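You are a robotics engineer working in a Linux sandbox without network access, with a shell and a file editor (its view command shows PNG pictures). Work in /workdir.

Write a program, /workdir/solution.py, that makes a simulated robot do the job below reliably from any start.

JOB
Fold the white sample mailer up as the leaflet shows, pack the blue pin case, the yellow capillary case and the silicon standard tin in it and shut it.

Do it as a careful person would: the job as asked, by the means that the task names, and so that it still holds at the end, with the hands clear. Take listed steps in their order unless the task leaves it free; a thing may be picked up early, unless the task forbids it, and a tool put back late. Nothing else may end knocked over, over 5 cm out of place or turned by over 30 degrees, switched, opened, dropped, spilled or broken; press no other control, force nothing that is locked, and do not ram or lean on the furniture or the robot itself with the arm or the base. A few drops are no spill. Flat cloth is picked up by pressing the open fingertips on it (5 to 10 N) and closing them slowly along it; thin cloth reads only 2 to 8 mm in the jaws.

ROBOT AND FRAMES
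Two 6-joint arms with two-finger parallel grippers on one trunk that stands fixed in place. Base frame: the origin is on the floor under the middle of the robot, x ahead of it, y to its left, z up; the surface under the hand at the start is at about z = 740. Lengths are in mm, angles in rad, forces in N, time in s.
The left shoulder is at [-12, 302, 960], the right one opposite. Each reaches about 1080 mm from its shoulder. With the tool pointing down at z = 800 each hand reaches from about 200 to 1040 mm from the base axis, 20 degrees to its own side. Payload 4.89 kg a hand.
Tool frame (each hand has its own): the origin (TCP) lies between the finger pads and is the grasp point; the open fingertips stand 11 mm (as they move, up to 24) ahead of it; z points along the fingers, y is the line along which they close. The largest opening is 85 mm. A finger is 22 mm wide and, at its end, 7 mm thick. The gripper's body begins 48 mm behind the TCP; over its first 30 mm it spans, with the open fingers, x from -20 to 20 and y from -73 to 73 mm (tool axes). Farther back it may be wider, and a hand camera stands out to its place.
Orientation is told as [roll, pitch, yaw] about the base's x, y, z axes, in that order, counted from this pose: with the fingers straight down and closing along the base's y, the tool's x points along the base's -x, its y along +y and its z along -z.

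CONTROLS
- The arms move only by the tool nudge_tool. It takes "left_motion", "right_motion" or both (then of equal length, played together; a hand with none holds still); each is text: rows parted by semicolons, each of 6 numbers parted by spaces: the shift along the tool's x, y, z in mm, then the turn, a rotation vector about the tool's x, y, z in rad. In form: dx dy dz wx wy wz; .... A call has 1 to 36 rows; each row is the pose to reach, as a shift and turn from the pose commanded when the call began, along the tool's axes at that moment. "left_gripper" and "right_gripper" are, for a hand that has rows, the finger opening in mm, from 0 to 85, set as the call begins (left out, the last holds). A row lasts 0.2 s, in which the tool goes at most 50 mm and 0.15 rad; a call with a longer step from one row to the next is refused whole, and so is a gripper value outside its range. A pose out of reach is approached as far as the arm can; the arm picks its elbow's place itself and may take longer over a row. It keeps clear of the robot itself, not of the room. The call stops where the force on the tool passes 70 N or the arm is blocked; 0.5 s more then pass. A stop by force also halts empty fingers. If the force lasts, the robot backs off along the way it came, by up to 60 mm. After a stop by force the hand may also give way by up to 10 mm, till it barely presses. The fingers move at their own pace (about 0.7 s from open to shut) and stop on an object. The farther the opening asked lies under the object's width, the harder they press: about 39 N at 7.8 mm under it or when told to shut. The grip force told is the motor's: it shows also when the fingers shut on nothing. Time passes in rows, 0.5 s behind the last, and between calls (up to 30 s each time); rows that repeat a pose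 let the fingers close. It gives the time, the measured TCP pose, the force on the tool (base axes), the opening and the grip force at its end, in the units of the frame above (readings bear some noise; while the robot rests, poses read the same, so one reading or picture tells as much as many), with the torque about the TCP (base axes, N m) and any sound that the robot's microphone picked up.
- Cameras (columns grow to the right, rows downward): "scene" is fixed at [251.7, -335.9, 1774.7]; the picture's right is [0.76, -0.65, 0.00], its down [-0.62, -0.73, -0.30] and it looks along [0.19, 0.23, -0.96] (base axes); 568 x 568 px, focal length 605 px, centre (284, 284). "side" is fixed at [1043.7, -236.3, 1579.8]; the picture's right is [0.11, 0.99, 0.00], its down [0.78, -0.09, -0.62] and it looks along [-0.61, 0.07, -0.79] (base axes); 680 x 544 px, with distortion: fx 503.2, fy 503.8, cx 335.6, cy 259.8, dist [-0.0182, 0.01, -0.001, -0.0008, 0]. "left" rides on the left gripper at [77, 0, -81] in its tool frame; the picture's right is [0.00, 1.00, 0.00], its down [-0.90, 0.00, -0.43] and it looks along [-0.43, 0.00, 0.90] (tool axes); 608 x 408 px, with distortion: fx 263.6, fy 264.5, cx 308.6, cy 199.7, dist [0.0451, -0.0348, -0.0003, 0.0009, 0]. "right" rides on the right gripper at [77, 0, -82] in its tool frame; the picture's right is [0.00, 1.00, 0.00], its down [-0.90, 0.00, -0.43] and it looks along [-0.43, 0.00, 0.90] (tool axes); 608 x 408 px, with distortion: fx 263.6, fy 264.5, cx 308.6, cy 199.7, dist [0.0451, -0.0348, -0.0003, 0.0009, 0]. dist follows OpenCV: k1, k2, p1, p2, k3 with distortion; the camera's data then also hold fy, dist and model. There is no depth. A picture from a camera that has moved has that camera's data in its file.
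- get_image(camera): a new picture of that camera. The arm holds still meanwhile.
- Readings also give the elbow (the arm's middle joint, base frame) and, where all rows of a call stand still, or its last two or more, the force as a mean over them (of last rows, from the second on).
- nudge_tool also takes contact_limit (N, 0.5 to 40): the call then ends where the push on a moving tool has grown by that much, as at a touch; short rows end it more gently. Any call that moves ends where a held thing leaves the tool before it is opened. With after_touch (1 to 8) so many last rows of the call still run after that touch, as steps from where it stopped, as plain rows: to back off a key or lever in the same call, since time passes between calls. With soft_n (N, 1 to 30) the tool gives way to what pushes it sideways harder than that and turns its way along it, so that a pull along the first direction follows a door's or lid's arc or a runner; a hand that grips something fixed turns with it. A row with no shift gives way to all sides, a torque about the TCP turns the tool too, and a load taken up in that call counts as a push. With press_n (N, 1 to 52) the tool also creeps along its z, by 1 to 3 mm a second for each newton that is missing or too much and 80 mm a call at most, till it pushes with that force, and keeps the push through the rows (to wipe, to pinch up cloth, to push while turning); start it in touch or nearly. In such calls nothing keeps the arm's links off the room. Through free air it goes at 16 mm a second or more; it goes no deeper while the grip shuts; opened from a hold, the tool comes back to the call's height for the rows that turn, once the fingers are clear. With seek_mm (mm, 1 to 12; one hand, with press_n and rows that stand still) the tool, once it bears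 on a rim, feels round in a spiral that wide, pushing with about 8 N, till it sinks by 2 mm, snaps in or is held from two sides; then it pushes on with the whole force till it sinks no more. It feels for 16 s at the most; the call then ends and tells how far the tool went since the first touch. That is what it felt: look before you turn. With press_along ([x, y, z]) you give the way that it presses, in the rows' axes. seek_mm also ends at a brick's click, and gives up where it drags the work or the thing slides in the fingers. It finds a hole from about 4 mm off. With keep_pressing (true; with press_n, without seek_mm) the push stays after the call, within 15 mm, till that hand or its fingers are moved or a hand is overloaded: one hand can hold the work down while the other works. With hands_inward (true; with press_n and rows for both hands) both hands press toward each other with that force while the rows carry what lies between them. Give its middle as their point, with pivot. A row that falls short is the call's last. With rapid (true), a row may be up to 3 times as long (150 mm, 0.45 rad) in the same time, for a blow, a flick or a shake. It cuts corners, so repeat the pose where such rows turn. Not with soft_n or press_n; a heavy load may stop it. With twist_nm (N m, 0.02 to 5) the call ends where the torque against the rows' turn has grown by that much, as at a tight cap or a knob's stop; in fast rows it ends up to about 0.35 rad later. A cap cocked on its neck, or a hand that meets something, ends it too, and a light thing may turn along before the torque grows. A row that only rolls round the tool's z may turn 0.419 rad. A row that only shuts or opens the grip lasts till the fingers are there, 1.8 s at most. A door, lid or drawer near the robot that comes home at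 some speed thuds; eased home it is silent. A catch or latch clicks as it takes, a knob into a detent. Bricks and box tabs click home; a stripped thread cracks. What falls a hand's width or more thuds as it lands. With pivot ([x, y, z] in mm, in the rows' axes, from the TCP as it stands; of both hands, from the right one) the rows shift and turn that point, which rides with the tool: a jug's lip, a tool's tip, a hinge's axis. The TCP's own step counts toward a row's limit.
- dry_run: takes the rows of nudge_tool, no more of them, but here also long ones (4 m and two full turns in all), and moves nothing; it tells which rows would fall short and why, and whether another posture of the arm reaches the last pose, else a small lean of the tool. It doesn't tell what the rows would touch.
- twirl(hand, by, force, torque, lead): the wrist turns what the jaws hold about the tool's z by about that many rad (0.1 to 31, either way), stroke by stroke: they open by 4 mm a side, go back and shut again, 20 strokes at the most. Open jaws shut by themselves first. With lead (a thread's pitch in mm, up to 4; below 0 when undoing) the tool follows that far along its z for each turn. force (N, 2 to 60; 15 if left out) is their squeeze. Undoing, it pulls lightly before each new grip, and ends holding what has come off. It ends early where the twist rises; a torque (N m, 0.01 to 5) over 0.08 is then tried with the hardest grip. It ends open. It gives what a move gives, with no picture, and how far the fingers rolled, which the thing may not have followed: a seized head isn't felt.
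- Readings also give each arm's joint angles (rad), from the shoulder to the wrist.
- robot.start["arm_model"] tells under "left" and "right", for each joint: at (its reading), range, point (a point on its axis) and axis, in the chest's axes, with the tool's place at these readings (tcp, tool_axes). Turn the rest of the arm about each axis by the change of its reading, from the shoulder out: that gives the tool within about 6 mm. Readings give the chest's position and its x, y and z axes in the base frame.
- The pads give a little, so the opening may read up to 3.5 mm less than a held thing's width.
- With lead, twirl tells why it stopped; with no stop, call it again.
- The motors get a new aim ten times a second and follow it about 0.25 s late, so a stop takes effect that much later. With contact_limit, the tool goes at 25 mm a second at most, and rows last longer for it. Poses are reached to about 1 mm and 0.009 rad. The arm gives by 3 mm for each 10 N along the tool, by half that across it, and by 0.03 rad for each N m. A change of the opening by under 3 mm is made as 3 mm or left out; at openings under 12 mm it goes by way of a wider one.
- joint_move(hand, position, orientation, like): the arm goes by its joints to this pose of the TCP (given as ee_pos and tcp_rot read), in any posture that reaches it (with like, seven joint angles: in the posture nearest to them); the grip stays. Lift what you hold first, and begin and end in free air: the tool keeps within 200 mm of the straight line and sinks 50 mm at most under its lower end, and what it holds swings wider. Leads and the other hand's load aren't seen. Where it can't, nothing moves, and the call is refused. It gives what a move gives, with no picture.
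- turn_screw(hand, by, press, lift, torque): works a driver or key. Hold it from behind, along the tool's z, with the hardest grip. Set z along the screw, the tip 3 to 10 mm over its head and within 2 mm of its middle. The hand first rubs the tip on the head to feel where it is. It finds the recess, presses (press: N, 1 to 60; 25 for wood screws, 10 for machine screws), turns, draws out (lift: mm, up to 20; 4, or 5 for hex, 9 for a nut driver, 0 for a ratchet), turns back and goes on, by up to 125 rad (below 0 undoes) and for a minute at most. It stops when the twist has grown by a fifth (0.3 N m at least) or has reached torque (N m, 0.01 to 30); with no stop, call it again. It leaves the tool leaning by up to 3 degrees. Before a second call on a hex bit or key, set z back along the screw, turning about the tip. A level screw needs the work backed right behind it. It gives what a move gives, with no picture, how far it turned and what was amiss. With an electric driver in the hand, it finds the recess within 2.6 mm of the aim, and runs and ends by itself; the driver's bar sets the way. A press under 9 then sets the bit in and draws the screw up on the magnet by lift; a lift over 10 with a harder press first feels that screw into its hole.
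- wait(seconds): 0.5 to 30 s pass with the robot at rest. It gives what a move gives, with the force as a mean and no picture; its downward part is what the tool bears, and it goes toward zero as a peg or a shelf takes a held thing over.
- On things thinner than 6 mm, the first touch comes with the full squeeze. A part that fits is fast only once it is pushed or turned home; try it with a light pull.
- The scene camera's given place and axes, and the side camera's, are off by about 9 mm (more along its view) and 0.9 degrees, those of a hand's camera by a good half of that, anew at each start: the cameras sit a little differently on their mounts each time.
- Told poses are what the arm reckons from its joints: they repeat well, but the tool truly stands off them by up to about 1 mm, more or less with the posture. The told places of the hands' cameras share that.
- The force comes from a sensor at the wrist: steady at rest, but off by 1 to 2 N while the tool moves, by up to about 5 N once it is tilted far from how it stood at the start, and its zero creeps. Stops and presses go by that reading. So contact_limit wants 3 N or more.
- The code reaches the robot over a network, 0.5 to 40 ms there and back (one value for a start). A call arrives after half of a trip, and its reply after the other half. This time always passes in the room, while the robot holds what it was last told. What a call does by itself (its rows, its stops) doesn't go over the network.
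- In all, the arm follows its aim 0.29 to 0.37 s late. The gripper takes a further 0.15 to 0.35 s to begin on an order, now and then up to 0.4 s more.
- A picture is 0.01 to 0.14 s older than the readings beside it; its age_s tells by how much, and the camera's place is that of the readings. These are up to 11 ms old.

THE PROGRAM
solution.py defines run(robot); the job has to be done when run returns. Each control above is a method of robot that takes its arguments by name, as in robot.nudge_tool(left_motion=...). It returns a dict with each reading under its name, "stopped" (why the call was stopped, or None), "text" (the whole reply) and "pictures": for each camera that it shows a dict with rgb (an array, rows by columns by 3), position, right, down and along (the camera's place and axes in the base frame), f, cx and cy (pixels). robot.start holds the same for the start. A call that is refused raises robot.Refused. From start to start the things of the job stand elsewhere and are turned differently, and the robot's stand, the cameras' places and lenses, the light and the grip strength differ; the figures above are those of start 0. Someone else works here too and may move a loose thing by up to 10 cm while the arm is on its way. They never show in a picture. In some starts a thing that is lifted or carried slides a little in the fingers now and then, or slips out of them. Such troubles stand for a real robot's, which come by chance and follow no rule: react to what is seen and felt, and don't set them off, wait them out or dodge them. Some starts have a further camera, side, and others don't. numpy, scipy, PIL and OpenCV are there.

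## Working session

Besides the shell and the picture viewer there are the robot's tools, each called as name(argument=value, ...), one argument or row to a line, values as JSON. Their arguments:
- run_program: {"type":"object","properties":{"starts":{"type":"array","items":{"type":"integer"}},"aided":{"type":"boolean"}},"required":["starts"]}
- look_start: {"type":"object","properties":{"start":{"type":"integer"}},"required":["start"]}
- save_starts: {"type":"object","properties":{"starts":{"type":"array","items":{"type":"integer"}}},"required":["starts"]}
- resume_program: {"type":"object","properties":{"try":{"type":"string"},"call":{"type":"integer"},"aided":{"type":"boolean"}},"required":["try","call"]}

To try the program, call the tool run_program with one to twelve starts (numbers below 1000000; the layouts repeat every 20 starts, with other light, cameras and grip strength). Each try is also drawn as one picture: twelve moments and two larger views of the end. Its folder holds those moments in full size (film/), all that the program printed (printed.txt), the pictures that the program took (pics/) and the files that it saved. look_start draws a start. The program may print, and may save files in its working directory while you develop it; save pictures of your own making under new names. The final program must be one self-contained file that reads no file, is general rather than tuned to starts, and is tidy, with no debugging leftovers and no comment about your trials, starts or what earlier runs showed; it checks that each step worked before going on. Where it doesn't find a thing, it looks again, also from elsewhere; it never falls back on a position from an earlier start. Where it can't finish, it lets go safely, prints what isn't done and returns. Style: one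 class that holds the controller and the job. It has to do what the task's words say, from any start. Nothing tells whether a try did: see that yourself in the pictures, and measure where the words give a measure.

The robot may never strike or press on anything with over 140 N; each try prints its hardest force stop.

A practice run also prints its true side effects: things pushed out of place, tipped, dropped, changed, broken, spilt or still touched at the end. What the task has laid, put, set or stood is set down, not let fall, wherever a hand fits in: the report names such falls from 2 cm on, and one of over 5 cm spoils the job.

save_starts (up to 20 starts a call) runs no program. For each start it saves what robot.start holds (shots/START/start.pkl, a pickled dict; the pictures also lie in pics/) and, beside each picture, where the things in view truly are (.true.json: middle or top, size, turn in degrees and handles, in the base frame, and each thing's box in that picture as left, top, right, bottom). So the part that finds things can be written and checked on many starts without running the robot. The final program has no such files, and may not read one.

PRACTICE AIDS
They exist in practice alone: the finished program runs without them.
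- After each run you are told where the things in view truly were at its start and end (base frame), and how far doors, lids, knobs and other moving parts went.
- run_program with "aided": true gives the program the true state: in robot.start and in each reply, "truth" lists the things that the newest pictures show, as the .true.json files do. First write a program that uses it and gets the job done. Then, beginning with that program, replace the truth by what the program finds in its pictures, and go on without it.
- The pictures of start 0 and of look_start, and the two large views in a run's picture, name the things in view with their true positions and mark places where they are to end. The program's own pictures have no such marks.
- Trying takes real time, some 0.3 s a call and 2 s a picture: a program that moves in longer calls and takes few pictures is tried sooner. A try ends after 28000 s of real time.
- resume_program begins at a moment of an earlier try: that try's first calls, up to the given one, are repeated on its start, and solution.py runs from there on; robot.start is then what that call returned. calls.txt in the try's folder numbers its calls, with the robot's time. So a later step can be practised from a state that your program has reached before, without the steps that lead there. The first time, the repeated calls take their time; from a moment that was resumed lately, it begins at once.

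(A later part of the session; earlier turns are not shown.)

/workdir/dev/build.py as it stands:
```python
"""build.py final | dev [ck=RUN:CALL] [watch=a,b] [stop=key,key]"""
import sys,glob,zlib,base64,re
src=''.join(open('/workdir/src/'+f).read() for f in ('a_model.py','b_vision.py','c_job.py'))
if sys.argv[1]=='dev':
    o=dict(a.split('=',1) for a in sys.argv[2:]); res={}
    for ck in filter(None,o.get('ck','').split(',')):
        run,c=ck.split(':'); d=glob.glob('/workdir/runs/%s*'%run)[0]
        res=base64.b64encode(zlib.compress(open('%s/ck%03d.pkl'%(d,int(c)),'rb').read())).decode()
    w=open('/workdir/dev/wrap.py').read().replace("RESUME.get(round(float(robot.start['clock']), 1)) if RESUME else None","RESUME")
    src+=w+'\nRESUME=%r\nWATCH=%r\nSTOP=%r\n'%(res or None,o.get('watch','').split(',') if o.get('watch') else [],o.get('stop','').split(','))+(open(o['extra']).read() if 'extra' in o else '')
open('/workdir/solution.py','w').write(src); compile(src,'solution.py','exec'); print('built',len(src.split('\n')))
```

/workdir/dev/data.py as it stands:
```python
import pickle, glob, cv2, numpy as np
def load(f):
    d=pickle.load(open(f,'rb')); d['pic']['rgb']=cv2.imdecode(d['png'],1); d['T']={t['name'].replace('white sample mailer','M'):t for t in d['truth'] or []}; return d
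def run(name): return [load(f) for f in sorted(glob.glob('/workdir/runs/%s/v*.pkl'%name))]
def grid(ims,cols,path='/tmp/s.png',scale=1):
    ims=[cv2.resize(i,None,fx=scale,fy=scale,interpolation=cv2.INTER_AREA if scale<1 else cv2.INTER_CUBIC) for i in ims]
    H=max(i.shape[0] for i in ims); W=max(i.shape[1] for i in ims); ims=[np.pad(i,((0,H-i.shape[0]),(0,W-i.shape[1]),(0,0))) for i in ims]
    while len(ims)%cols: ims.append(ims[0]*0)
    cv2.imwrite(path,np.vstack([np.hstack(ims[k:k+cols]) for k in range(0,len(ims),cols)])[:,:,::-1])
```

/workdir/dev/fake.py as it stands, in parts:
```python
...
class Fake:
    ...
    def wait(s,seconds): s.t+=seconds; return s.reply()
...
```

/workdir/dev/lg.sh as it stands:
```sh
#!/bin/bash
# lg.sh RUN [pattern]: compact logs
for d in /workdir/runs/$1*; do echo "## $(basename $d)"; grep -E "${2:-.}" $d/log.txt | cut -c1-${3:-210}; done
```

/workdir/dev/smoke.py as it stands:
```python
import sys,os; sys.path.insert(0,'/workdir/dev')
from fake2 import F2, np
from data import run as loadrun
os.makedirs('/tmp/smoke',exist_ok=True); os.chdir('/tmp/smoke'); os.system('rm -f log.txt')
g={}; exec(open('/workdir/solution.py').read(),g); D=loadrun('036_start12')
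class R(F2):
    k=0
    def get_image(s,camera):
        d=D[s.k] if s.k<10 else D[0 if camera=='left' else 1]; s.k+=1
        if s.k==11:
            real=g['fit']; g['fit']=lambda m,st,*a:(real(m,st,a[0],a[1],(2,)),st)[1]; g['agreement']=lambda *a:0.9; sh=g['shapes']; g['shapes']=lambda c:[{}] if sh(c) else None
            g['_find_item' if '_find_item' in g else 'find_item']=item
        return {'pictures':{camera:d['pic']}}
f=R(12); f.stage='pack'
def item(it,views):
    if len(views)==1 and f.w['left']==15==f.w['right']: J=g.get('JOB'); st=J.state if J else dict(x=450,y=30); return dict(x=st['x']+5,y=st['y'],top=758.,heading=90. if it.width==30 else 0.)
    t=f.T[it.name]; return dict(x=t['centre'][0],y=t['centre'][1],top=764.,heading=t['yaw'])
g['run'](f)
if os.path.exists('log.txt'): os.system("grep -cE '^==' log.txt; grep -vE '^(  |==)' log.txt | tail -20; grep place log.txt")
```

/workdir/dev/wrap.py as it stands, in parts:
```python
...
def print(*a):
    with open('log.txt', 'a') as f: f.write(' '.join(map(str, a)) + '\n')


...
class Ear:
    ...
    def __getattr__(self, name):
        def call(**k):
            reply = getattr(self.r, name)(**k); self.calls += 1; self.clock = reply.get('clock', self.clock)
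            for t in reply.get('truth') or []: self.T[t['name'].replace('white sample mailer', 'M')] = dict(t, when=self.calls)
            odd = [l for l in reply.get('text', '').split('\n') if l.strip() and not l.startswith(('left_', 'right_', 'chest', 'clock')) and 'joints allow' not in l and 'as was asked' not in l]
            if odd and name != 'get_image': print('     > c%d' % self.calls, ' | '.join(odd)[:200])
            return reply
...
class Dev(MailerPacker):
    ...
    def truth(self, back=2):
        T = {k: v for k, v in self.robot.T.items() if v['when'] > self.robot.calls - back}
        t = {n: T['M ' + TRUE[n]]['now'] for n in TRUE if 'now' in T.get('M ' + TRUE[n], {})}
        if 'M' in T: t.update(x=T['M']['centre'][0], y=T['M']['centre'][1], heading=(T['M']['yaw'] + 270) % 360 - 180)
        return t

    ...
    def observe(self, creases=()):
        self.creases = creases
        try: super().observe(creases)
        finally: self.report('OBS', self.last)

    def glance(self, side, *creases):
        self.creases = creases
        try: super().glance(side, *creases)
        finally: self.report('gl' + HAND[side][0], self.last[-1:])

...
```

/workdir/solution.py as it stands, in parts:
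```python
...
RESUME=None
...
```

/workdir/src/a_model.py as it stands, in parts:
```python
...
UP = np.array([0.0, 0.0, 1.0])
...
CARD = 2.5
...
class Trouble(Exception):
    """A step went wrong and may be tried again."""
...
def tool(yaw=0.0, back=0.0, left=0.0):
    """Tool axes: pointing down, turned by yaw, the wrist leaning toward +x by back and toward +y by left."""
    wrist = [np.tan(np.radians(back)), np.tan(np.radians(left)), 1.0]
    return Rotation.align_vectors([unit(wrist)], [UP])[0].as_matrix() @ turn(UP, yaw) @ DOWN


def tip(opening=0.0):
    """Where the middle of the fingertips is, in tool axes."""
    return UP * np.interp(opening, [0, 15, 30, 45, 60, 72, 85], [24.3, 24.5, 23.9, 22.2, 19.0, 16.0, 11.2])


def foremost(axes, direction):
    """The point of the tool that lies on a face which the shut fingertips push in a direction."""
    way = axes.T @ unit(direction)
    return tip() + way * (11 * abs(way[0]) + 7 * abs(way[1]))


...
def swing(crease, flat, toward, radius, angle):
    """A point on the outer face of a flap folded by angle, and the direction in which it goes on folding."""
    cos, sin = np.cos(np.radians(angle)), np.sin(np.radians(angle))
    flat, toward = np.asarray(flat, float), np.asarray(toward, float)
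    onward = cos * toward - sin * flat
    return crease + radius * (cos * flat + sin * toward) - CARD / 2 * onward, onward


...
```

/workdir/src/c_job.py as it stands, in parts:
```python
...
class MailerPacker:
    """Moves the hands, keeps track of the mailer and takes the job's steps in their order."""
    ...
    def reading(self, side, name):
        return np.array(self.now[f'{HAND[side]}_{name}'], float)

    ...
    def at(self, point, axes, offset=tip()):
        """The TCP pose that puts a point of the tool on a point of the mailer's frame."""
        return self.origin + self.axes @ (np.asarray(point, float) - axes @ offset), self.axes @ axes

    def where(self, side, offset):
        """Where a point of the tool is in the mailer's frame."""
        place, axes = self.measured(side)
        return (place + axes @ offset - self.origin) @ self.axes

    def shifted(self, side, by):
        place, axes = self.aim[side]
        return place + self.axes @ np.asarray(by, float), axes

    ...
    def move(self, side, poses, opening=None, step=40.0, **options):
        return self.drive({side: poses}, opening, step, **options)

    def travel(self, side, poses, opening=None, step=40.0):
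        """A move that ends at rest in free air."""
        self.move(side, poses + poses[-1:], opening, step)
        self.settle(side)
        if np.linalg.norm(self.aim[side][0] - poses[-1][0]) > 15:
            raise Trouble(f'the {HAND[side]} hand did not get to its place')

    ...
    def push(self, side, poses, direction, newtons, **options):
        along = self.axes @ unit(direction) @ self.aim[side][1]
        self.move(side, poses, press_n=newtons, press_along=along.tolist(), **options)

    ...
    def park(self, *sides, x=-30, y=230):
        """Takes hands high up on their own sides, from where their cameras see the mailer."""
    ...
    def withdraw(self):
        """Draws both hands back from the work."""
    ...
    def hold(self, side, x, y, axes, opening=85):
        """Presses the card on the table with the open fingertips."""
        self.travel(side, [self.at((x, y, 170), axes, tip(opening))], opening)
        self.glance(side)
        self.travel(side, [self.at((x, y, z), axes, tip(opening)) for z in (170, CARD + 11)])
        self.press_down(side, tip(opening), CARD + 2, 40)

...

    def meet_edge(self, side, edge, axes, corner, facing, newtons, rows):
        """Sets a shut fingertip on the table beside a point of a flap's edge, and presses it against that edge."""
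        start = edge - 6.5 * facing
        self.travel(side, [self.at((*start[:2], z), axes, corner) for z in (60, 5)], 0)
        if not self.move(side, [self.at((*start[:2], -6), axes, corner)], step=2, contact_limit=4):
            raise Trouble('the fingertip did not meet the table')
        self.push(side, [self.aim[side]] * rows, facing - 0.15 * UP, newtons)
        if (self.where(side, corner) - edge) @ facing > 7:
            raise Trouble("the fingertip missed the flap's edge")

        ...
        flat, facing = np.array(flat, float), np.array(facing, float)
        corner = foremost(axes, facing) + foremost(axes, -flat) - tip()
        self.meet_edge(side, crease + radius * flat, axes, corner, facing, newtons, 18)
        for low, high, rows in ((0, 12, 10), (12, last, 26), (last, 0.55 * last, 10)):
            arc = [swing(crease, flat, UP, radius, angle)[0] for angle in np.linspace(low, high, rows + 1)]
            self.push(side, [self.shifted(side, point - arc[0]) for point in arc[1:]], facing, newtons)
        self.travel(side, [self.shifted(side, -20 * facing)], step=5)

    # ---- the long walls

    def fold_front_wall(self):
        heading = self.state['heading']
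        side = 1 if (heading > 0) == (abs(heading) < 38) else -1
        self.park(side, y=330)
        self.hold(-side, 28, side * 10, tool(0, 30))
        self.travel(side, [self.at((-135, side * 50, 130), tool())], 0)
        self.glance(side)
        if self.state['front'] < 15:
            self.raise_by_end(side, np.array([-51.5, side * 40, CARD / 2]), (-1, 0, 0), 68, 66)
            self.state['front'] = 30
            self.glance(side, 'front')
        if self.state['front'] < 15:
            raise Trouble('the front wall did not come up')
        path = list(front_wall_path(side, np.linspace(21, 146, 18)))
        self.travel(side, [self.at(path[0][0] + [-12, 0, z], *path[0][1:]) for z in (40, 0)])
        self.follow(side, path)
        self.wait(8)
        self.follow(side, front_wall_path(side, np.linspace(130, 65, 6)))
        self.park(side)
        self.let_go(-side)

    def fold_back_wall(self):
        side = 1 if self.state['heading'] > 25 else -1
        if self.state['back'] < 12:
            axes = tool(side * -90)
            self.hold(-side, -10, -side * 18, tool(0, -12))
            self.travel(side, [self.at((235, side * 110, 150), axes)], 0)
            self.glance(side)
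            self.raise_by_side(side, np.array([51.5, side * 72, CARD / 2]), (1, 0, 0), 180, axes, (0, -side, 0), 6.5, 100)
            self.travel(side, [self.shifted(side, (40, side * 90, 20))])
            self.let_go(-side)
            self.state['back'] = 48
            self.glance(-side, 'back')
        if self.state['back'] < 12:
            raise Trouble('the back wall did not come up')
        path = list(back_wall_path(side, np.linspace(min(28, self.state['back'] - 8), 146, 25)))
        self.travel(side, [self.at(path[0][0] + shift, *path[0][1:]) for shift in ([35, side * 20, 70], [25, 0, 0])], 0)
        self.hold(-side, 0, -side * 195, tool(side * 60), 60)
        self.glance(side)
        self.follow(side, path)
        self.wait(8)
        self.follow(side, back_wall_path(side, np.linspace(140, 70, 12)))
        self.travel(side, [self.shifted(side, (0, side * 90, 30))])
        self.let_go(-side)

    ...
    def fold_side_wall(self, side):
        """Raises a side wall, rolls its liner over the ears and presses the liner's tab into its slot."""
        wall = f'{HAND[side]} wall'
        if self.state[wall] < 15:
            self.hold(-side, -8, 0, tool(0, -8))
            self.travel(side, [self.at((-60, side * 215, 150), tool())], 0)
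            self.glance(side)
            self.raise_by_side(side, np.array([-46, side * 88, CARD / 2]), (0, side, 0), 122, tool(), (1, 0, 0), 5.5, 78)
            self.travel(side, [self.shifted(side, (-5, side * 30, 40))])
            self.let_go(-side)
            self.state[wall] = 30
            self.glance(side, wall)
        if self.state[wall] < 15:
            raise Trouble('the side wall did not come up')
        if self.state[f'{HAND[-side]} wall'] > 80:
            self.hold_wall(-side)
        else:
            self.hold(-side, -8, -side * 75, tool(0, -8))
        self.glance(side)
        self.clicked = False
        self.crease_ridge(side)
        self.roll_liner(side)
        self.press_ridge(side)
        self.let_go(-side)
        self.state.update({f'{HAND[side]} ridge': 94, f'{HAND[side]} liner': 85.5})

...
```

```bash
cd /workdir; for r in 013_start14 013_start3 013_start32 014_start12 014_start13 014_start15 015_start12 016_start12 020_start12 021_start12; do echo "## $r"; cat runs/$r/log.txt runs/$r/printed.txt 2>/dev/null | grep -E 'touch|edge|arc|raised|hold|^loc' | cut -c1-130 | head -24; done | head -190
```

```text
## 013_start14
## 013_start3
## 013_start32
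## 014_start12
loc t=0 [466.0, 17.0, 741.0] -90.0  
   hold l F [-8.2  2.5 33.2] w 85.6
loc t=7 [466.0, 17.0, 741.0] -90.0  
   touch r F [ 0.7 -0.1  0.4] w 0.0 [-130.   -34.5    0.8]
   edge r F [-7.1 -1.8  0.6] w 0.0 [-117.5  -33.9    0.6]
   arc r F [ 0.1  0.1 -0.3] w 0.0 54.9 23.4
   arc r F [ 0.8 -0.2 -0.3] w 0.0 47.0 71.1
loc t=17 [469.0, 16.0, 741.0] -89.0  
loc t=34 [468.0, 17.0, 742.0] -89.0  
   hold l F [-5.5  5.9 33.5] w 85.6
loc t=40 [468.0, 17.0, 741.0] -89.0  
   touch r F [1.6 0.2 1.4] w 0.0 [ 213.3 -104.8    1.7]
   edge r F [ 1.4 -0.  -0.1] w 0.0 [ 204.6 -102.1    2.4]
   arc r F [ 0.9  0.3 -0.5] w 0.0 145.3 21.2
   arc r F [0.9 0.3 0. ] w 0.0 133.5 57.1
 raised t=50 [468.0, 16.0, 741.0] -89.0  
loc t=56 [468.0, 16.0, 742.0] -89.0  
   hold l F [-5.6  4.4 32.6] w 62.3
loc t=61 [468.0, 16.0, 742.0] -89.0  
loc t=82 [468.0, 16.0, 742.0] -89.0  
   hold l F [-7.3  2.  33.3] w 72.9
loc t=87 [468.0, 16.0, 741.0] -89.0  
loc t=103 [468.0, 16.0, 741.0] -89.0  
## 014_start13
loc t=0 [406.0, 83.0, 741.0] -140.0  
   hold l F [-1.7  2.5 -0.1] w 85.1
loc t=9 [406.0, 83.0, 741.0] -140.0  
   touch r F [ 0.1 -0.1  0.8] w 0.0 [-128.1  -42.7   86. ]
   edge r F [-0.3 -0.   0.6] w 0.0 [-127.4  -42.5   86.5]
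   arc r F [-0.6  0.5 -0.1] w 0.0 119.6 63.2
   arc r F [-0.7  0.2  0.1] w 0.0 127.6 83.7
loc t=20 [406.0, 83.0, 741.0] -140.0  
loc t=34 [406.0, 83.0, 741.0] -140.0  
   hold l F [-4.9 -1.6 32.9] w 85.6
loc t=41 [406.0, 83.0, 741.0] -140.0  
   touch r F [-0.1  0.2  0.7] w 0.0 [ 213.8 -105.1    1.2]
   edge r F [ 0.  -0.4  0.2] w 0.0 [ 205.4 -102.1    1.4]
   arc r F [-0.3 -0.1 -0.1] w 0.0 142.9 21.1
   arc r F [ 0.2 -0.1  0. ] w 0.0 134.3 56.7
 raised t=51 [406.0, 83.0, 741.0] -140.0  
loc t=57 [406.0, 83.0, 742.0] -140.0  
   hold l F [-3.5 -1.7 31.9] w 62.0
loc t=63 [406.0, 83.0, 742.0] -140.0  
loc t=83 [406.0, 83.0, 742.0] -140.0  
   hold l F [-5.5 -1.1 32.9] w 73.3
loc t=88 [406.0, 83.0, 741.0] -140.0  
loc t=106 [407.0, 83.0, 741.0] -140.0  
## 014_start15
loc t=0 [376.0, 8.0, 741.0] -58.0  
   hold l F [-5.8  8.1 33.3] w 85.5
loc t=8 [376.0, 8.0, 741.0] -58.0  
   touch r F [0.5 0.5 0.7] w 0.0 [-130.1  -34.7    0.5]
   edge r F [-8.3 -1.8  2.1] w 0.0 [-119.3  -34.9    0.2]
   arc r F [ 0.1  0.2 -0.1] w 0.0 56.4 22.3
   arc r F [-0.5  0.7  0.1] w 0.0 48.0 67.9
loc t=18 [377.0, 9.0, 741.0] -58.0  
loc t=36 [377.0, 9.0, 742.0] -58.0  
   hold l F [ 2.7  4.7 31.1] w 85.9
loc t=43 [377.0, 8.0, 741.0] -58.0  
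   touch r F [-0.1  0.3  0.4] w 0.0 [ 213.7 -104.8    2. ]
   edge r F [ 1.6 -0.1  0.4] w 0.0 [ 204.8 -101.6    2.3]
   arc r F [ 0.5  0.5 -0.3] w 0.0 150.4 20.5
   arc r F [0.5 0.3 0.2] w 0.0 137.8 55.1
 raised t=52 [377.0, 8.0, 741.0] -58.0  
loc t=60 [377.0, 8.0, 741.0] -58.0  
   hold l F [-4.1  6.5 33. ] w 63.1
loc t=65 [377.0, 8.0, 742.0] -58.0  
loc t=85 [377.0, 8.0, 742.0] -58.0  
   hold l F [-1.1  3.7 32.2] w 74.1
loc t=90 [377.0, 8.0, 741.0] -58.0  
loc t=106 [377.0, 8.0, 741.0] -58.0  
## 015_start12
loc t=0 [466.0, 17.0, 741.0] -90.0  
   hold l F [-8.5  3.6 34.4] w 85.6
loc t=6 [466.0, 17.0, 741.0] -90.0  
   touch (0, 10, 10, 0.3) r F [0.4 0.  0.6] w 0.0 [-127.5  -34.7    0.9]
   edge r F [-8.7 -1.3  1.9] w 0.0 [-116.4  -34.8    0.5]
loc t=15 [469.0, 16.0, 741.0] -89.0  
   touch (0, 0, 10, 0.3) r F [0.6 0.6 0.1] w 0.0 [-1.278e+02 -3.450e+01  1.000e-01]
   edge r F [-8.9  0.8  1.7] w 0.0 [-119.   -35.1   -0. ]
loc t=24 [470.0, 16.0, 741.0] -89.0  
   touch (0, 0, 16, 0.3) r F [0.1 0.6 0.4] w 0.0 [-1.277e+02 -3.460e+01  1.000e-01]
   edge r F [-14.2   0.8   3.6] w 0.0 [-117.8  -35.     0. ]
loc t=32 [472.0, 16.0, 741.0] -89.0  
   touch (90, 10, 10, 0.3) r F [1.  0.7 0. ] w 0.0 [-127.6  -34.8    1.9]
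   edge r F [-9.2  1.9  1.6] w 0.0 [-116.8  -34.9    1.9]
loc t=42 [472.0, 16.0, 741.0] -89.0  
   touch (90, 0, 10, 0.3) r F [0.3 0.6 0.4] w 0.0 [-127.6  -34.8    0. ]
   edge r F [-10.5  -2.    3. ] w 0.0 [-1.164e+02 -3.510e+01  1.000e-01]
loc t=50 [472.0, 16.0, 741.0] -89.0  
   touch (90, 0, 7, 0.3) r F [0.6 0.8 0.5] w 0.0 [-127.1  -34.5    0.3]
   edge r F [-7.5 -0.3  1.8] w 0.0 [-116.9  -34.6    0.4]
loc t=58 [472.0, 16.0, 741.0] -89.0  
   touch (90, 0, 10, 0) r F [0.4 0.2 0.2] w 0.0 [-127.1  -34.9    0.2]
   edge r F [-9.5 -0.8  2.6] w 0.0 [-1.169e+02 -3.470e+01  1.000e-01]
loc t=66 [472.0, 16.0, 741.0] -89.0  
## 016_start12
loc t=0 [466.0, 17.0, 741.0] -90.0  
   hold l F [-9.9  4.1 39.6] w 85.6
loc t=8 [466.0, 17.0, 741.0] -89.0  
   touch r F [0.2 0.3 0.5] w 0.0 [-126.  -40.    0.]
   edge r F [-14.9  -2.5   2.8] w 0.0 [-114.2  -40.3   -0.2]
   arc r F [-14.8  -1.4  -0.1] w 0.0 61.6 8.1
   arc r F [-15.1  -2.1   4. ] w 0.0 62.3 29.5
   arc r F [-9.7 -2.6  7.7] w 0.0 64.1 56.1
   arc r F [-4.6 -3.3  8.5] w 0.0 66.6 81.6
loc t=22 [472.0, 16.0, 741.0] -89.0  Frow=36
loc t=45 [470.0, 17.0, 741.0] -89.0  lFroEar=-7 rFroEar=-7
   hold l F [-4.5  6.2 37.5] w 85.6
loc t=53 [470.0, 17.0, 741.0] -89.0  Frow=84 lFroEar=-7 rFroEar=-7
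   touch r F [1.  0.2 2.2] w 0.0 [ 2.107e+02 -1.063e+02  2.000e-01]
   edge r F [ 9.6 -2.7  0.2] w 0.0 [ 203.3 -104.5    1.1]
   arc r F [ 6.8 -2.6 -0.5] w 0.0 151.3 10.0
   arc r F [ 1.2 -0.   0. ] w 0.0 147.6 28.5
   arc r F [0.5 0.2 0.4] w 0.0 133.3 52.6
   arc r F [0.9 0.2 0.4] w 0.0 117.1 64.9
 raised t=68 [470.0, 16.0, 741.0] -89.0  Frow=84 lFroEar=-7 rFroEar=-7
loc t=77 [470.0, 16.0, 742.0] -89.0  Frow=84 lFroEar=-7 rFroEar=-7
   hold l F [-6.8  5.9 35. ] w 63.7
loc t=83 [470.0, 16.0, 742.0] -89.0  lFroEar=-7
loc t=107 [470.0, 16.0, 742.0] -89.0  lFroEar=-7 rFroEar=-7
## 020_start12
loc t=45 [470.0, 17.0, 741.0] -89.0  lFroEar=-7 rFroEar=-7
loc t=45 [470.0, 17.0, 741.0] -89.0  lFroEar=-7 rFroEar=-7
   hold l F [-3.6  5.3 36.1] w 85.6
loc t=53 [470.0, 17.0, 741.0] -89.0  Frow=84 lFroEar=-7 rFroEar=-7
   touch r F [1.7 0.4 2.1] w 0.0 [231.  -77.8   0.2]
   edge r F [-0.  -6.6  4.4] w 0.0 [232.2 -70.8   0.1]
   arc r F [ 1.1 -5.5 -0.9] w 0.0 [228.3 -69.9  35.4]
 arc t=64 [470.0, 17.0, 741.0] -88.0  Bacw=8 Frow=84 lFroEar=-7 Lid=5 rFroEar=-7
   arc r F [ 2.4 -7.4 -0.6] w 0.0 [191.5 -68.7 114.2]
 arc t=67 [471.0, 17.0, 741.0] -88.0  Bacw=32 Frow=84 lFroEar=-7 Lid=11 rFroEar=-7
   arc r F [ 2.3 -6.   1.8] w 0.0 [ 92.  -70.3 176.5]
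 arc t=71 [471.0, 17.0, 741.0] -88.0  Bacw=68 Frow=84 lFroEar=-7 Lid=11 rFroEar=-7
 raised t=72 [471.0, 17.0, 741.0] -88.0  Bacw=20 Frow=84 lFroEar=-7 rFroEar=-7
loc t=78 [474.0, 17.0, 760.0] -88.0 21 Bacw=21 Frow=84 lFroEar=-7 rFroEar=-7
   hold l F [-4.8  4.1 37.2] w 62.8
loc t=84 [470.0, 17.0, 742.0] -88.0  Bacw=21 lFroEar=-7
## 021_start12
loc t=45 [470.0, 17.0, 741.0] -89.0  lFroEar=-7 rFroEar=-7
loc t=45 [470.0, 17.0, 741.0] -89.0  lFroEar=-7 rFroEar=-7
   hold l F [-3.8  5.1 38.2] w 86.0
loc t=54 [470.0, 17.0, 741.0] -89.0  Frow=84 lFroEar=-7 rFroEar=-7
   touch r F [0.  1.  2.4] w 0.0 [231.1 -78.1   0.2]
   edge r F [ 0.  -5.5  4.1] w 0.0 [231.9 -70.6   0.2]
   arc r F [ 1.6 -4.9 -0.9] w 0.0 [228.4 -69.4  35.2]
 arc t=63 [470.0, 17.0, 741.0] -88.0  Bacw=8 Frow=84 lFroEar=-7 Lid=5 rFroEar=-7
   arc r F [ 1.5 -6.8  2.1] w 0.0 [ 22.4 -70.8 178.6]
 arc t=69 [471.0, 17.0, 741.0] -88.0  Bacw=89 Frow=84 lFroEar=-7 Lid=9 rFroEar=-7
   arc r F [-0.1 -4.1  0.3] w 0.0 [155.3 -68.  145.3]
 arc t=72 [471.0, 17.0, 741.0] -88.0  Bacw=50 Frow=84 lFroEar=-7 Lid=2 rFroEar=-7 TucFla=2
 raised t=73 [471.0, 17.0, 741.0] -88.0  Bacw=36 Frow=84 lFroEar=-7 rFroEar=-7
loc t=79 [470.0, 17.0, 742.0] -88.0  Bacw=36 Frow=84 lFroEar=-7 rFroEar=-7
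   hold l F [-6.9  5.8 37.8] w 63.7
loc t=85 [470.0, 17.0, 742.0] -88.0  lFroEar=-7
loc t=108 [469.0, 17.0, 742.0] -88.0  lFroEar=-7 rFroEar=-7
   hold l F [-5.7  5.1 38. ] w 85.6
loc t=113 [469.0, 17.0, 741.0] -88.0  Bacw=83 Frow=84 lFroEar=-7 rFroEar=-7
loc t=129 [475.0, 29.0, 741.0] -85.0  Bacw=84 Frow=84 lFroEar=-7 rBacEar=73 rLidWin=29
loc t=147 [475.0, 28.0, 741.0] -84.0  lFroEar=-7 rBacEar=73 rFroEar=82 rLidWin=28
   hold r F [-1.8 -2.3 35.1] w 85.6
loc t=152 [469.0, 27.0, 741.0] -85.0  Bacw=82 Frow=79 lFroEar=-7 rBacEar=73 rFroEar=84 rLidWin=28
loc t=170 [469.0, 27.0, 741.0] -85.0  Bacw=79 Frow=80 lBacEar=91 lLidWin=51 rBacEar=73 rFroEar=84 rLidWin=22
```

```bash
cd /workdir; sed -i "s/if l.strip() and not l.startswith(('left_', 'right_', 'chest', 'clock'))/if l.strip() and not l.startswith(('left_', 'right_', 'chest', 'clock', 'stops so far'))/" dev/wrap.py
cat > /tmp/x1.py <<'E'

def run(robot):
    global JOB
    JOB = j = Dev(robot, RESUME, [])
    side = 1
    def log(tag, corner):
        print('   ', tag, 'F', np.round(j.reading(side, 'ft_force') @ j.axes, 1), 'H', np.round(j.reading(-side, 'ft_force') @ j.axes), 'at', np.round(j.where(side, corner), 1))
    def angle():
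        j.robot.get_image(camera='left'); t = j.truth(1); return t.get('front'), t.get('x'), t.get('y')
    j.park(side, y=330)
    j.hold(-side, 28, side * 10, tool(0, 30))
    crease, flat = np.array([-51.5, side * 40, CARD / 2]), np.array([-1., 0, 0])
    for newtons, dip, slow, keep, limit in ((15, 0.15, 0, False, 4), (15, 0.15, 10, False, 4), (12, 0.0, 6, False, 3), (12, 0.0, 6, True, 3), (8, 0.0, 6, False, 3)):
        print('trial', newtons, dip, slow, keep, limit)
        try:
            j.travel(side, [j.at((-135, side * 50, 130), tool())], 0); j.glance(side)
            corner = foremost(tool(), -flat); start = crease + 74.5 * flat
            j.travel(side, [j.at((*start[:2], z), tool(), corner) for z in (60, 5)], 0); log('above', corner)
            j.move(side, [j.at((*start[:2], -6), tool(), corner)], step=2, contact_limit=limit); log('touch', corner)
            k = dict(keep_pressing=True) if keep else {}
            MailerPacker.push(j, side, [j.aim[side]] * 9, -flat - dip * UP, newtons, **k); log('edge', corner)
            j.wait(0.5); log('wait', corner)
            if slow:
                j.push(side, [j.shifted(side, UP * z) for z in np.r_[0, 0, np.linspace(0, slow * 0.5, slow + 1)[1:]]], -flat, newtons, **k); log('slow', corner); print('     ', angle())
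            arc = [swing(crease, flat, UP, 68, a)[0] for a in np.linspace(0, 10, 5)]
            j.push(side, [j.shifted(side, p - arc[0]) for p in arc[1:]], 2 * crease - arc[0] - arc[-1], newtons, **k); log('arc', corner); print('     ', angle())
            j.travel(side, [j.shifted(side, (-25, 0, 5)), j.at((-135, side * 50, 40), tool()), j.at((-108, side * 50, 40), tool()), j.at((-108, side * 50, 8), tool())])
            j.move(side, [j.at((-108, side * 50, -3), tool())], step=2, contact_limit=6)
            j.travel(side, [j.at((-108, side * 50, 60), tool())]); print('      rest', angle())
        except Trouble as t:
            print('trouble', t); j.withdraw(); j.observe(); j.park(side, y=330); j.hold(-side, 28, side * 10, tool(0, 30))
E
python3 dev/build.py dev ck=038_start7:21 extra=/tmp/x1.py
```

```text
built 1307
```

resume_program(
  try="038_start7",
  call=21,
  aided=true,
)

```text
start 7: the program ran to its end; ended at 125 s after 73 calls; force stops 0; side effects: mailer is still touched; picture: runs/039_start7/film.png
truly, at the start (base frame, mm): white sample mailer middle [360.0, -43.0, 741.0], turned -76.0 degrees; blue pin case middle [550.0, -373.0, 756.0], turned -31.0 degrees; white sample mailer inside top [364.0, -42.0, 743.0], turned -76.0 degrees; yellow capillary case middle [509.0, -442.0, 756.0], turned -31.0 degrees; silicon standard tin middle [500.0, 213.0, 756.0], turned -65.0 degrees; white sample mailer tuck flap middle [602.0, 18.0, 741.0], turned to -0.0 degrees (shut 90.0, open 0.0); white sample mailer lid middle [524.0, -1.0, 741.0], turned to -0.0 degrees (shut 90.0, open 0.0); white sample mailer left lid wing middle [499.0, 97.0, 741.0], turned to 0.0 degrees (shut 90.0, open 0.0); white sample mailer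 back wall middle [443.0, -22.0, 741.0], turned to -0.0 degrees (shut 90.0, open 0.0); white sample mailer right lid wing middle [549.0, -101.0, 741.0], turned to 0.0 degrees (shut 90.0, open 0.0); white sample mailer left back ear middle [415.0, 82.0, 741.0], turned to 0.0 degrees (shut 90.0, open 0.0); mailer leaflet middle [754.0, -136.0, 873.0], turned -93.0 degrees; standards board middle [491.0, 209.0, 744.0], turned -65.0 degrees; white sample mailer right back ear middle [468.0, -127.0, 741.0], turned to 0.0 degrees (shut 90.0, open 0.0); dispatch board middle [527.0, -412.0, 744.0], turned -31.0 degrees; white sample mailer right inner wall middle [408.0, -233.0, 741.0], turned to -0.0 degrees (shut 90.0, open 0.0)
truly, at the end (base frame, mm): white sample mailer middle [365.0, -40.0, 741.0], turned -77.0 degrees; blue pin case middle [550.0, -373.0, 756.0], turned -31.0 degrees; white sample mailer inside top [369.0, -40.0, 743.0], turned -77.0 degrees; yellow capillary case middle [509.0, -442.0, 756.0], turned -31.0 degrees; silicon standard tin middle [500.0, 213.0, 756.0], turned -65.0 degrees; white sample mailer back wall middle [449.0, -21.0, 741.0], turned to 0.0 degrees (shut 90.0, open 0.0); white sample mailer front wall middle [282.0, -60.0, 742.0], turned to -0.0 degrees (shut 90.0, open 0.0); white sample mailer left front ear middle [259.0, 45.0, 742.0], turned to 0.0 degrees (shut 90.0, open 0.0); white sample mailer left back ear middle [423.0, 83.0, 742.0], turned to 0.0 degrees (shut 90.0, open 0.0); white sample mailer left outer wall middle [337.0, 79.0, 742.0], turned to 0.0 degrees (shut 90.0, open 0.0); white sample mailer right back ear middle [471.0, -126.0, 742.0], turned to 0.1 degrees (shut 90.0, open 0.0); white sample mailer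 right outer wall middle [393.0, -160.0, 742.0], turned to 0.0 degrees (shut 90.0, open 0.0); white sample mailer lid middle [530.0, -2.0, 742.0], turned to -0.0 degrees (shut 90.0, open 0.0); white sample mailer left wall top middle [329.0, 115.0, 742.0], turned to -0.0 degrees (shut 90.0, open 0.0); white sample mailer left lid wing middle [507.0, 97.0, 742.0], turned to 0.0 degrees (shut 90.0, open 0.0); white sample mailer right front ear middle [307.0, -164.0, 742.0], turned to 0.0 degrees (shut 90.0, open 0.0)
truly, parts that move: white sample mailer tuck flap turns from 90 (shut) to 0 (open) degrees: -0 at the start, -0 to -0 on the way, -0 at the end; white sample mailer lid turns from 90 (shut) to 0 (open) degrees: -0 at the start, -0 to -0 on the way, -0 at the end; white sample mailer left lid wing turns from 90 (shut) to 0 (open) degrees: 0 at the start, 0 to 0 on the way, 0 at the end; white sample mailer back wall turns from 90 (shut) to 0 (open) degrees: -0 at the start, -0 to -0 on the way, 0 at the end; white sample mailer right lid wing turns from 90 (shut) to 0 (open) degrees: 0 at the start, 0 to 0 on the way, 0 at the end; white sample mailer left back ear turns from 90 (shut) to 0 (open) degrees: 0 at the start, 0 to 0 on the way, 0 at the end; white sample mailer right back ear turns from 90 (shut) to 0 (open) degrees: 0 at the start, 0 to 0.1 on the way, 0.1 at the end; white sample mailer right inner wall turns from 90 (shut) to 0 (open) degrees: -0 at the start, -0 to -0 on the way, -0 at the end
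```

```bash
cd /workdir; dev/lg.sh 039 . 150
```

```text
## 039_start7
  glr c24 t40 a0.88 361 -44 14
     press_down r c26 F [-10.  -3.  39.] tip [28. 10.  8.] w86 
trial 15 0.15 0 False 4
  gll c28 t47 a0.86 361 -44 14
    above F [1.  0.2 0.3] H [-9. -2. 39.] at [-125.5   41.2    5. ]
     run l c30 F [-1. -0.  0.] tip [-137.   40.   -0.] w0 
    touch F [-0.5 -0.4  0. ] H [-9. -2. 39.] at [-126.1   39.7   -0.1]
    edge F [-12.6   0.6   6.7] H [-7. -2. 40.] at [-118.1   40.1   -0.3]
    wait F [-12.2   0.5   7.1] H [-7. -2. 40.] at [-118.    40.    -0.3]
    arc F [-10.7   1.9  -0.6] H [-3. -1. 39.] at [-115.5   41.3    7.9]
      (6.8, 363.0, -41.0)
     run l c36 F [0. 0. 1.] tip [-106.   50.    3.] w0 
      rest (-0.0, 363.0, -41.0)
trial 15 0.15 10 False 4
  gll c40 t61 a0.85 364 -42 13
    above F [ 0.4 -0.5  0.6] H [-2. -1. 39.] at [-124.7   40.4    5.7]
     run l c42 F [-0. -1.  0.] tip [-137.   40.   -0.] w0 
    touch F [-0.4 -0.8  0.4] H [-3. -2. 38.] at [-126.1   39.7   -0. ]
    edge F [-13.9   0.9   7.1] H [-2. -2. 38.] at [-119.7   39.5   -0.3]
    wait F [-13.3   0.5   7.1] H [-2. -2. 38.] at [-119.6   39.5   -0.3]
    slow F [-14.    0.2  -0.3] H [-0. -0. 40.] at [-118.3   40.8    1.4]
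      (1.4, 364.0, -41.0)
    arc F [-13.4  -0.4  -0.6] H [-1. -0. 41.] at [-116.7   41.    13.3]
      (11.6, 365.0, -41.0)
     run l c50 F [ 0. -0.  0.] tip [-107.   49.    3.] w0 
      rest (-0.0, 365.0, -41.0)
trial 12 0.0 6 False 3
  gll c54 t78 a0.85 365 -42 13
    above F [-0.  -0.1  0.5] H [-1. -0. 42.] at [-125.2   40.1    4.4]
     run l c56 F [ 0. -0.  0.] tip [-137.   40.   -0.] w0 
    touch F [ 0.2 -0.5  0.2] H [-1. -1. 41.] at [-126.1   39.9   -0.2]
    edge F [-12.6  -0.7   0.4] H [-0. -0. 41.] at [-119.7   39.8   -0.2]
    wait F [-12.7  -0.4   1. ] H [-0. -0. 40.] at [-119.6   39.7   -0.2]
    slow F [-12.5  -1.   -0.6] H [-0. -1. 40.] at [-119.2   39.6    1.3]
      (1.4, 365.0, -41.0)
    arc F [-10.3  -1.9  -1.4] H [ 0. -0. 41.] at [-118.    39.9   13.5]
      (11.8, 365.0, -41.0)
     run l c64 F [ 0. -0.  1.] tip [-107.   50.    3.] w0 
      rest (-0.0, 365.0, -41.0)
trial 12 0.0 6 True 3
  gll c68 t94 a0.85 366 -42 13
    above F [ 0.6 -0.   0.3] H [-1. -0. 41.] at [-125.8   40.5    4.8]
     run l c70 F [-1. -0.  1.] tip [-137.   40.   -0.] w0 
    touch F [-0.7 -0.4  0.7] H [-0. -1. 41.] at [-125.9   40.1   -0.4]
    edge F [-10.9  -0.8   3.1] H [ 0. -1. 40.] at [-119.7   40.1    0. ]
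    wait F [-13.1   0.6   3.8] H [ 1. -0. 40.] at [-119.7   40.1    0. ]
    slow F [-10.1  -1.7   0.2] H [ 1. -0. 40.] at [-119.5   39.9    2.1]
      (1.7, 365.0, -41.0)
    arc F [-9.7 -1.8 -0.4] H [ 1. -1. 40.] at [-118.2   40.1   13.2]
      (11.3, 365.0, -41.0)
     run l c78 F [ 0. -1.  0.] tip [-107.   49.    3.] w0 
      rest (-0.0, 365.0, -41.0)
trial 8 0.0 6 False 3
  gll c82 t110 a0.85 366 -42 13
    above F [ 0.1 -0.3  0.7] H [-0. -0. 41.] at [-125.8   40.3    5.2]
     run l c84 F [ 0. -0.  0.] tip [-137.   40.   -0.] w0 
    touch F [ 0.2 -0.4  0.5] H [-0. -1. 41.] at [-125.9   39.9   -0.3]
    edge F [-8.1  0.6  0.4] H [ 0. -1. 40.] at [-119.9   40.2   -0.2]
    wait F [-7.9  0.6  0.1] H [ 1. -1. 40.] at [-119.9   40.2   -0.2]
    slow F [-7.9 -0.4  0. ] H [ 1. -1. 40.] at [-120.    40.1    1.8]
      (1.6, 365.0, -40.0)
    arc F [-0.6 -0.2 -0.5] H [ 0. -1. 40.] at [-116.1   39.7   14.4]
      (0.1, 365.0, -40.0)
     run l c92 F [ 1. -0.  0.] tip [-108.   50.    3.] w0 
      rest (-0.0, 365.0, -40.0)
```

```bash
cd /workdir; python3 - <<'E'
p='src/c_job.py'; s=open(p).read()
def rep(a,b,n=1):
    global s
    assert s.count(a)==n,(a,s.count(a))
    s=s.replace(a,b)
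def cut(a,b,new=''):
    global s
    i=s.index(a); j=s.index(b,i); s=s[:i]+new+s[j:]
cut("    def meet_edge","    # ---- the long walls",'''    def meet_edge(self, side, edge, axes, corner, facing, newtons):
        """Sets a shut fingertip on the table beside a point of a flap's edge, and presses it against that edge."""
        start = edge - 5 * facing
        self.travel(side, [self.at((*start[:2], z), axes, corner) for z in (60, 5)], 0)
        if not self.move(side, [self.at((*start[:2], -6), axes, corner)], step=2, contact_limit=4):
            raise Trouble('the fingertip did not meet the table')
        self.push(side, [self.aim[side]] * 5, facing, 4)
        self.push(side, [self.aim[side]] * 12, facing, newtons)
        if (self.where(side, corner) - edge) @ facing > 9:
            raise Trouble("the fingertip missed the flap's edge")

    def raise_by_end(self, side, crease, flat, radius):
        """Lifts a flap that lies flat, by the friction of a fingertip pressed against its far edge."""
        flat = np.array(flat, float)
        self.meet_edge(side, crease + radius * flat, tool(), foremost(tool(), -flat), -flat, 17)
        for low, high, rows in ((0, 10, 8), (10, 26, 9), (26, 46, 8), (46, 66, 7)):
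            arc = [swing(crease, flat, UP, radius, angle)[0] for angle in np.linspace(low, high, rows + 1)]
            self.push(side, [self.shifted(side, point - arc[0]) for point in arc[1:]], 2 * crease - arc[0] - arc[-1], 17)
        self.travel(side, [self.shifted(side, 12 * UP + away * flat) for away in (0, 55)])

    def raise_by_side(self, side, crease, flat, radius, axes, facing, newtons, last):
        """Lifts a flap that lies flat, by the friction of a fingertip pressed against its side edge."""
        flat, facing = np.array(flat, float), np.array(facing, float)
        corner = foremost(axes, facing) + foremost(axes, -flat) - tip()
        self.meet_edge(side, crease + radius * flat, axes, corner, facing, newtons)
        for low, high, rows in ((0, 12, 10), (12, last, 26), (last, 0.55 * last, 10)):
            arc = [swing(crease, flat, UP, radius, angle)[0] for angle in np.linspace(low, high, rows + 1)]
            self.push(side, [self.shifted(side, point - arc[0]) for point in arc[1:]], facing, newtons)
        self.travel(side, [self.shifted(side, -20 * facing)], step=5)

''')
rep("(-1, 0, 0), 68, 66)","(-1, 0, 0), 68)")
rep("(0, -side, 0), 6.5, 100)","(0, -side, 0), 7.5, 100)")
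rep("(1, 0, 0), 5.5, 78)","(1, 0, 0), 6.5, 78)")
open(p,'w').write(s)
E
python3 dev/build.py dev watch=raise_by_end,raise_by_side; python3 dev/smoke.py 2>&1 | tail -4
```

```text
built 1276
Trying again: the fingertip missed the flap's edge.
Trying again: the fingertip missed the flap's edge.
Not done (it did not work in four attempts): fold the long walls up; fold the ears in; lock the side walls; pack the tin and the two cases; fold the lid's wings and tuck; shut the lid.
END c86 t129
```

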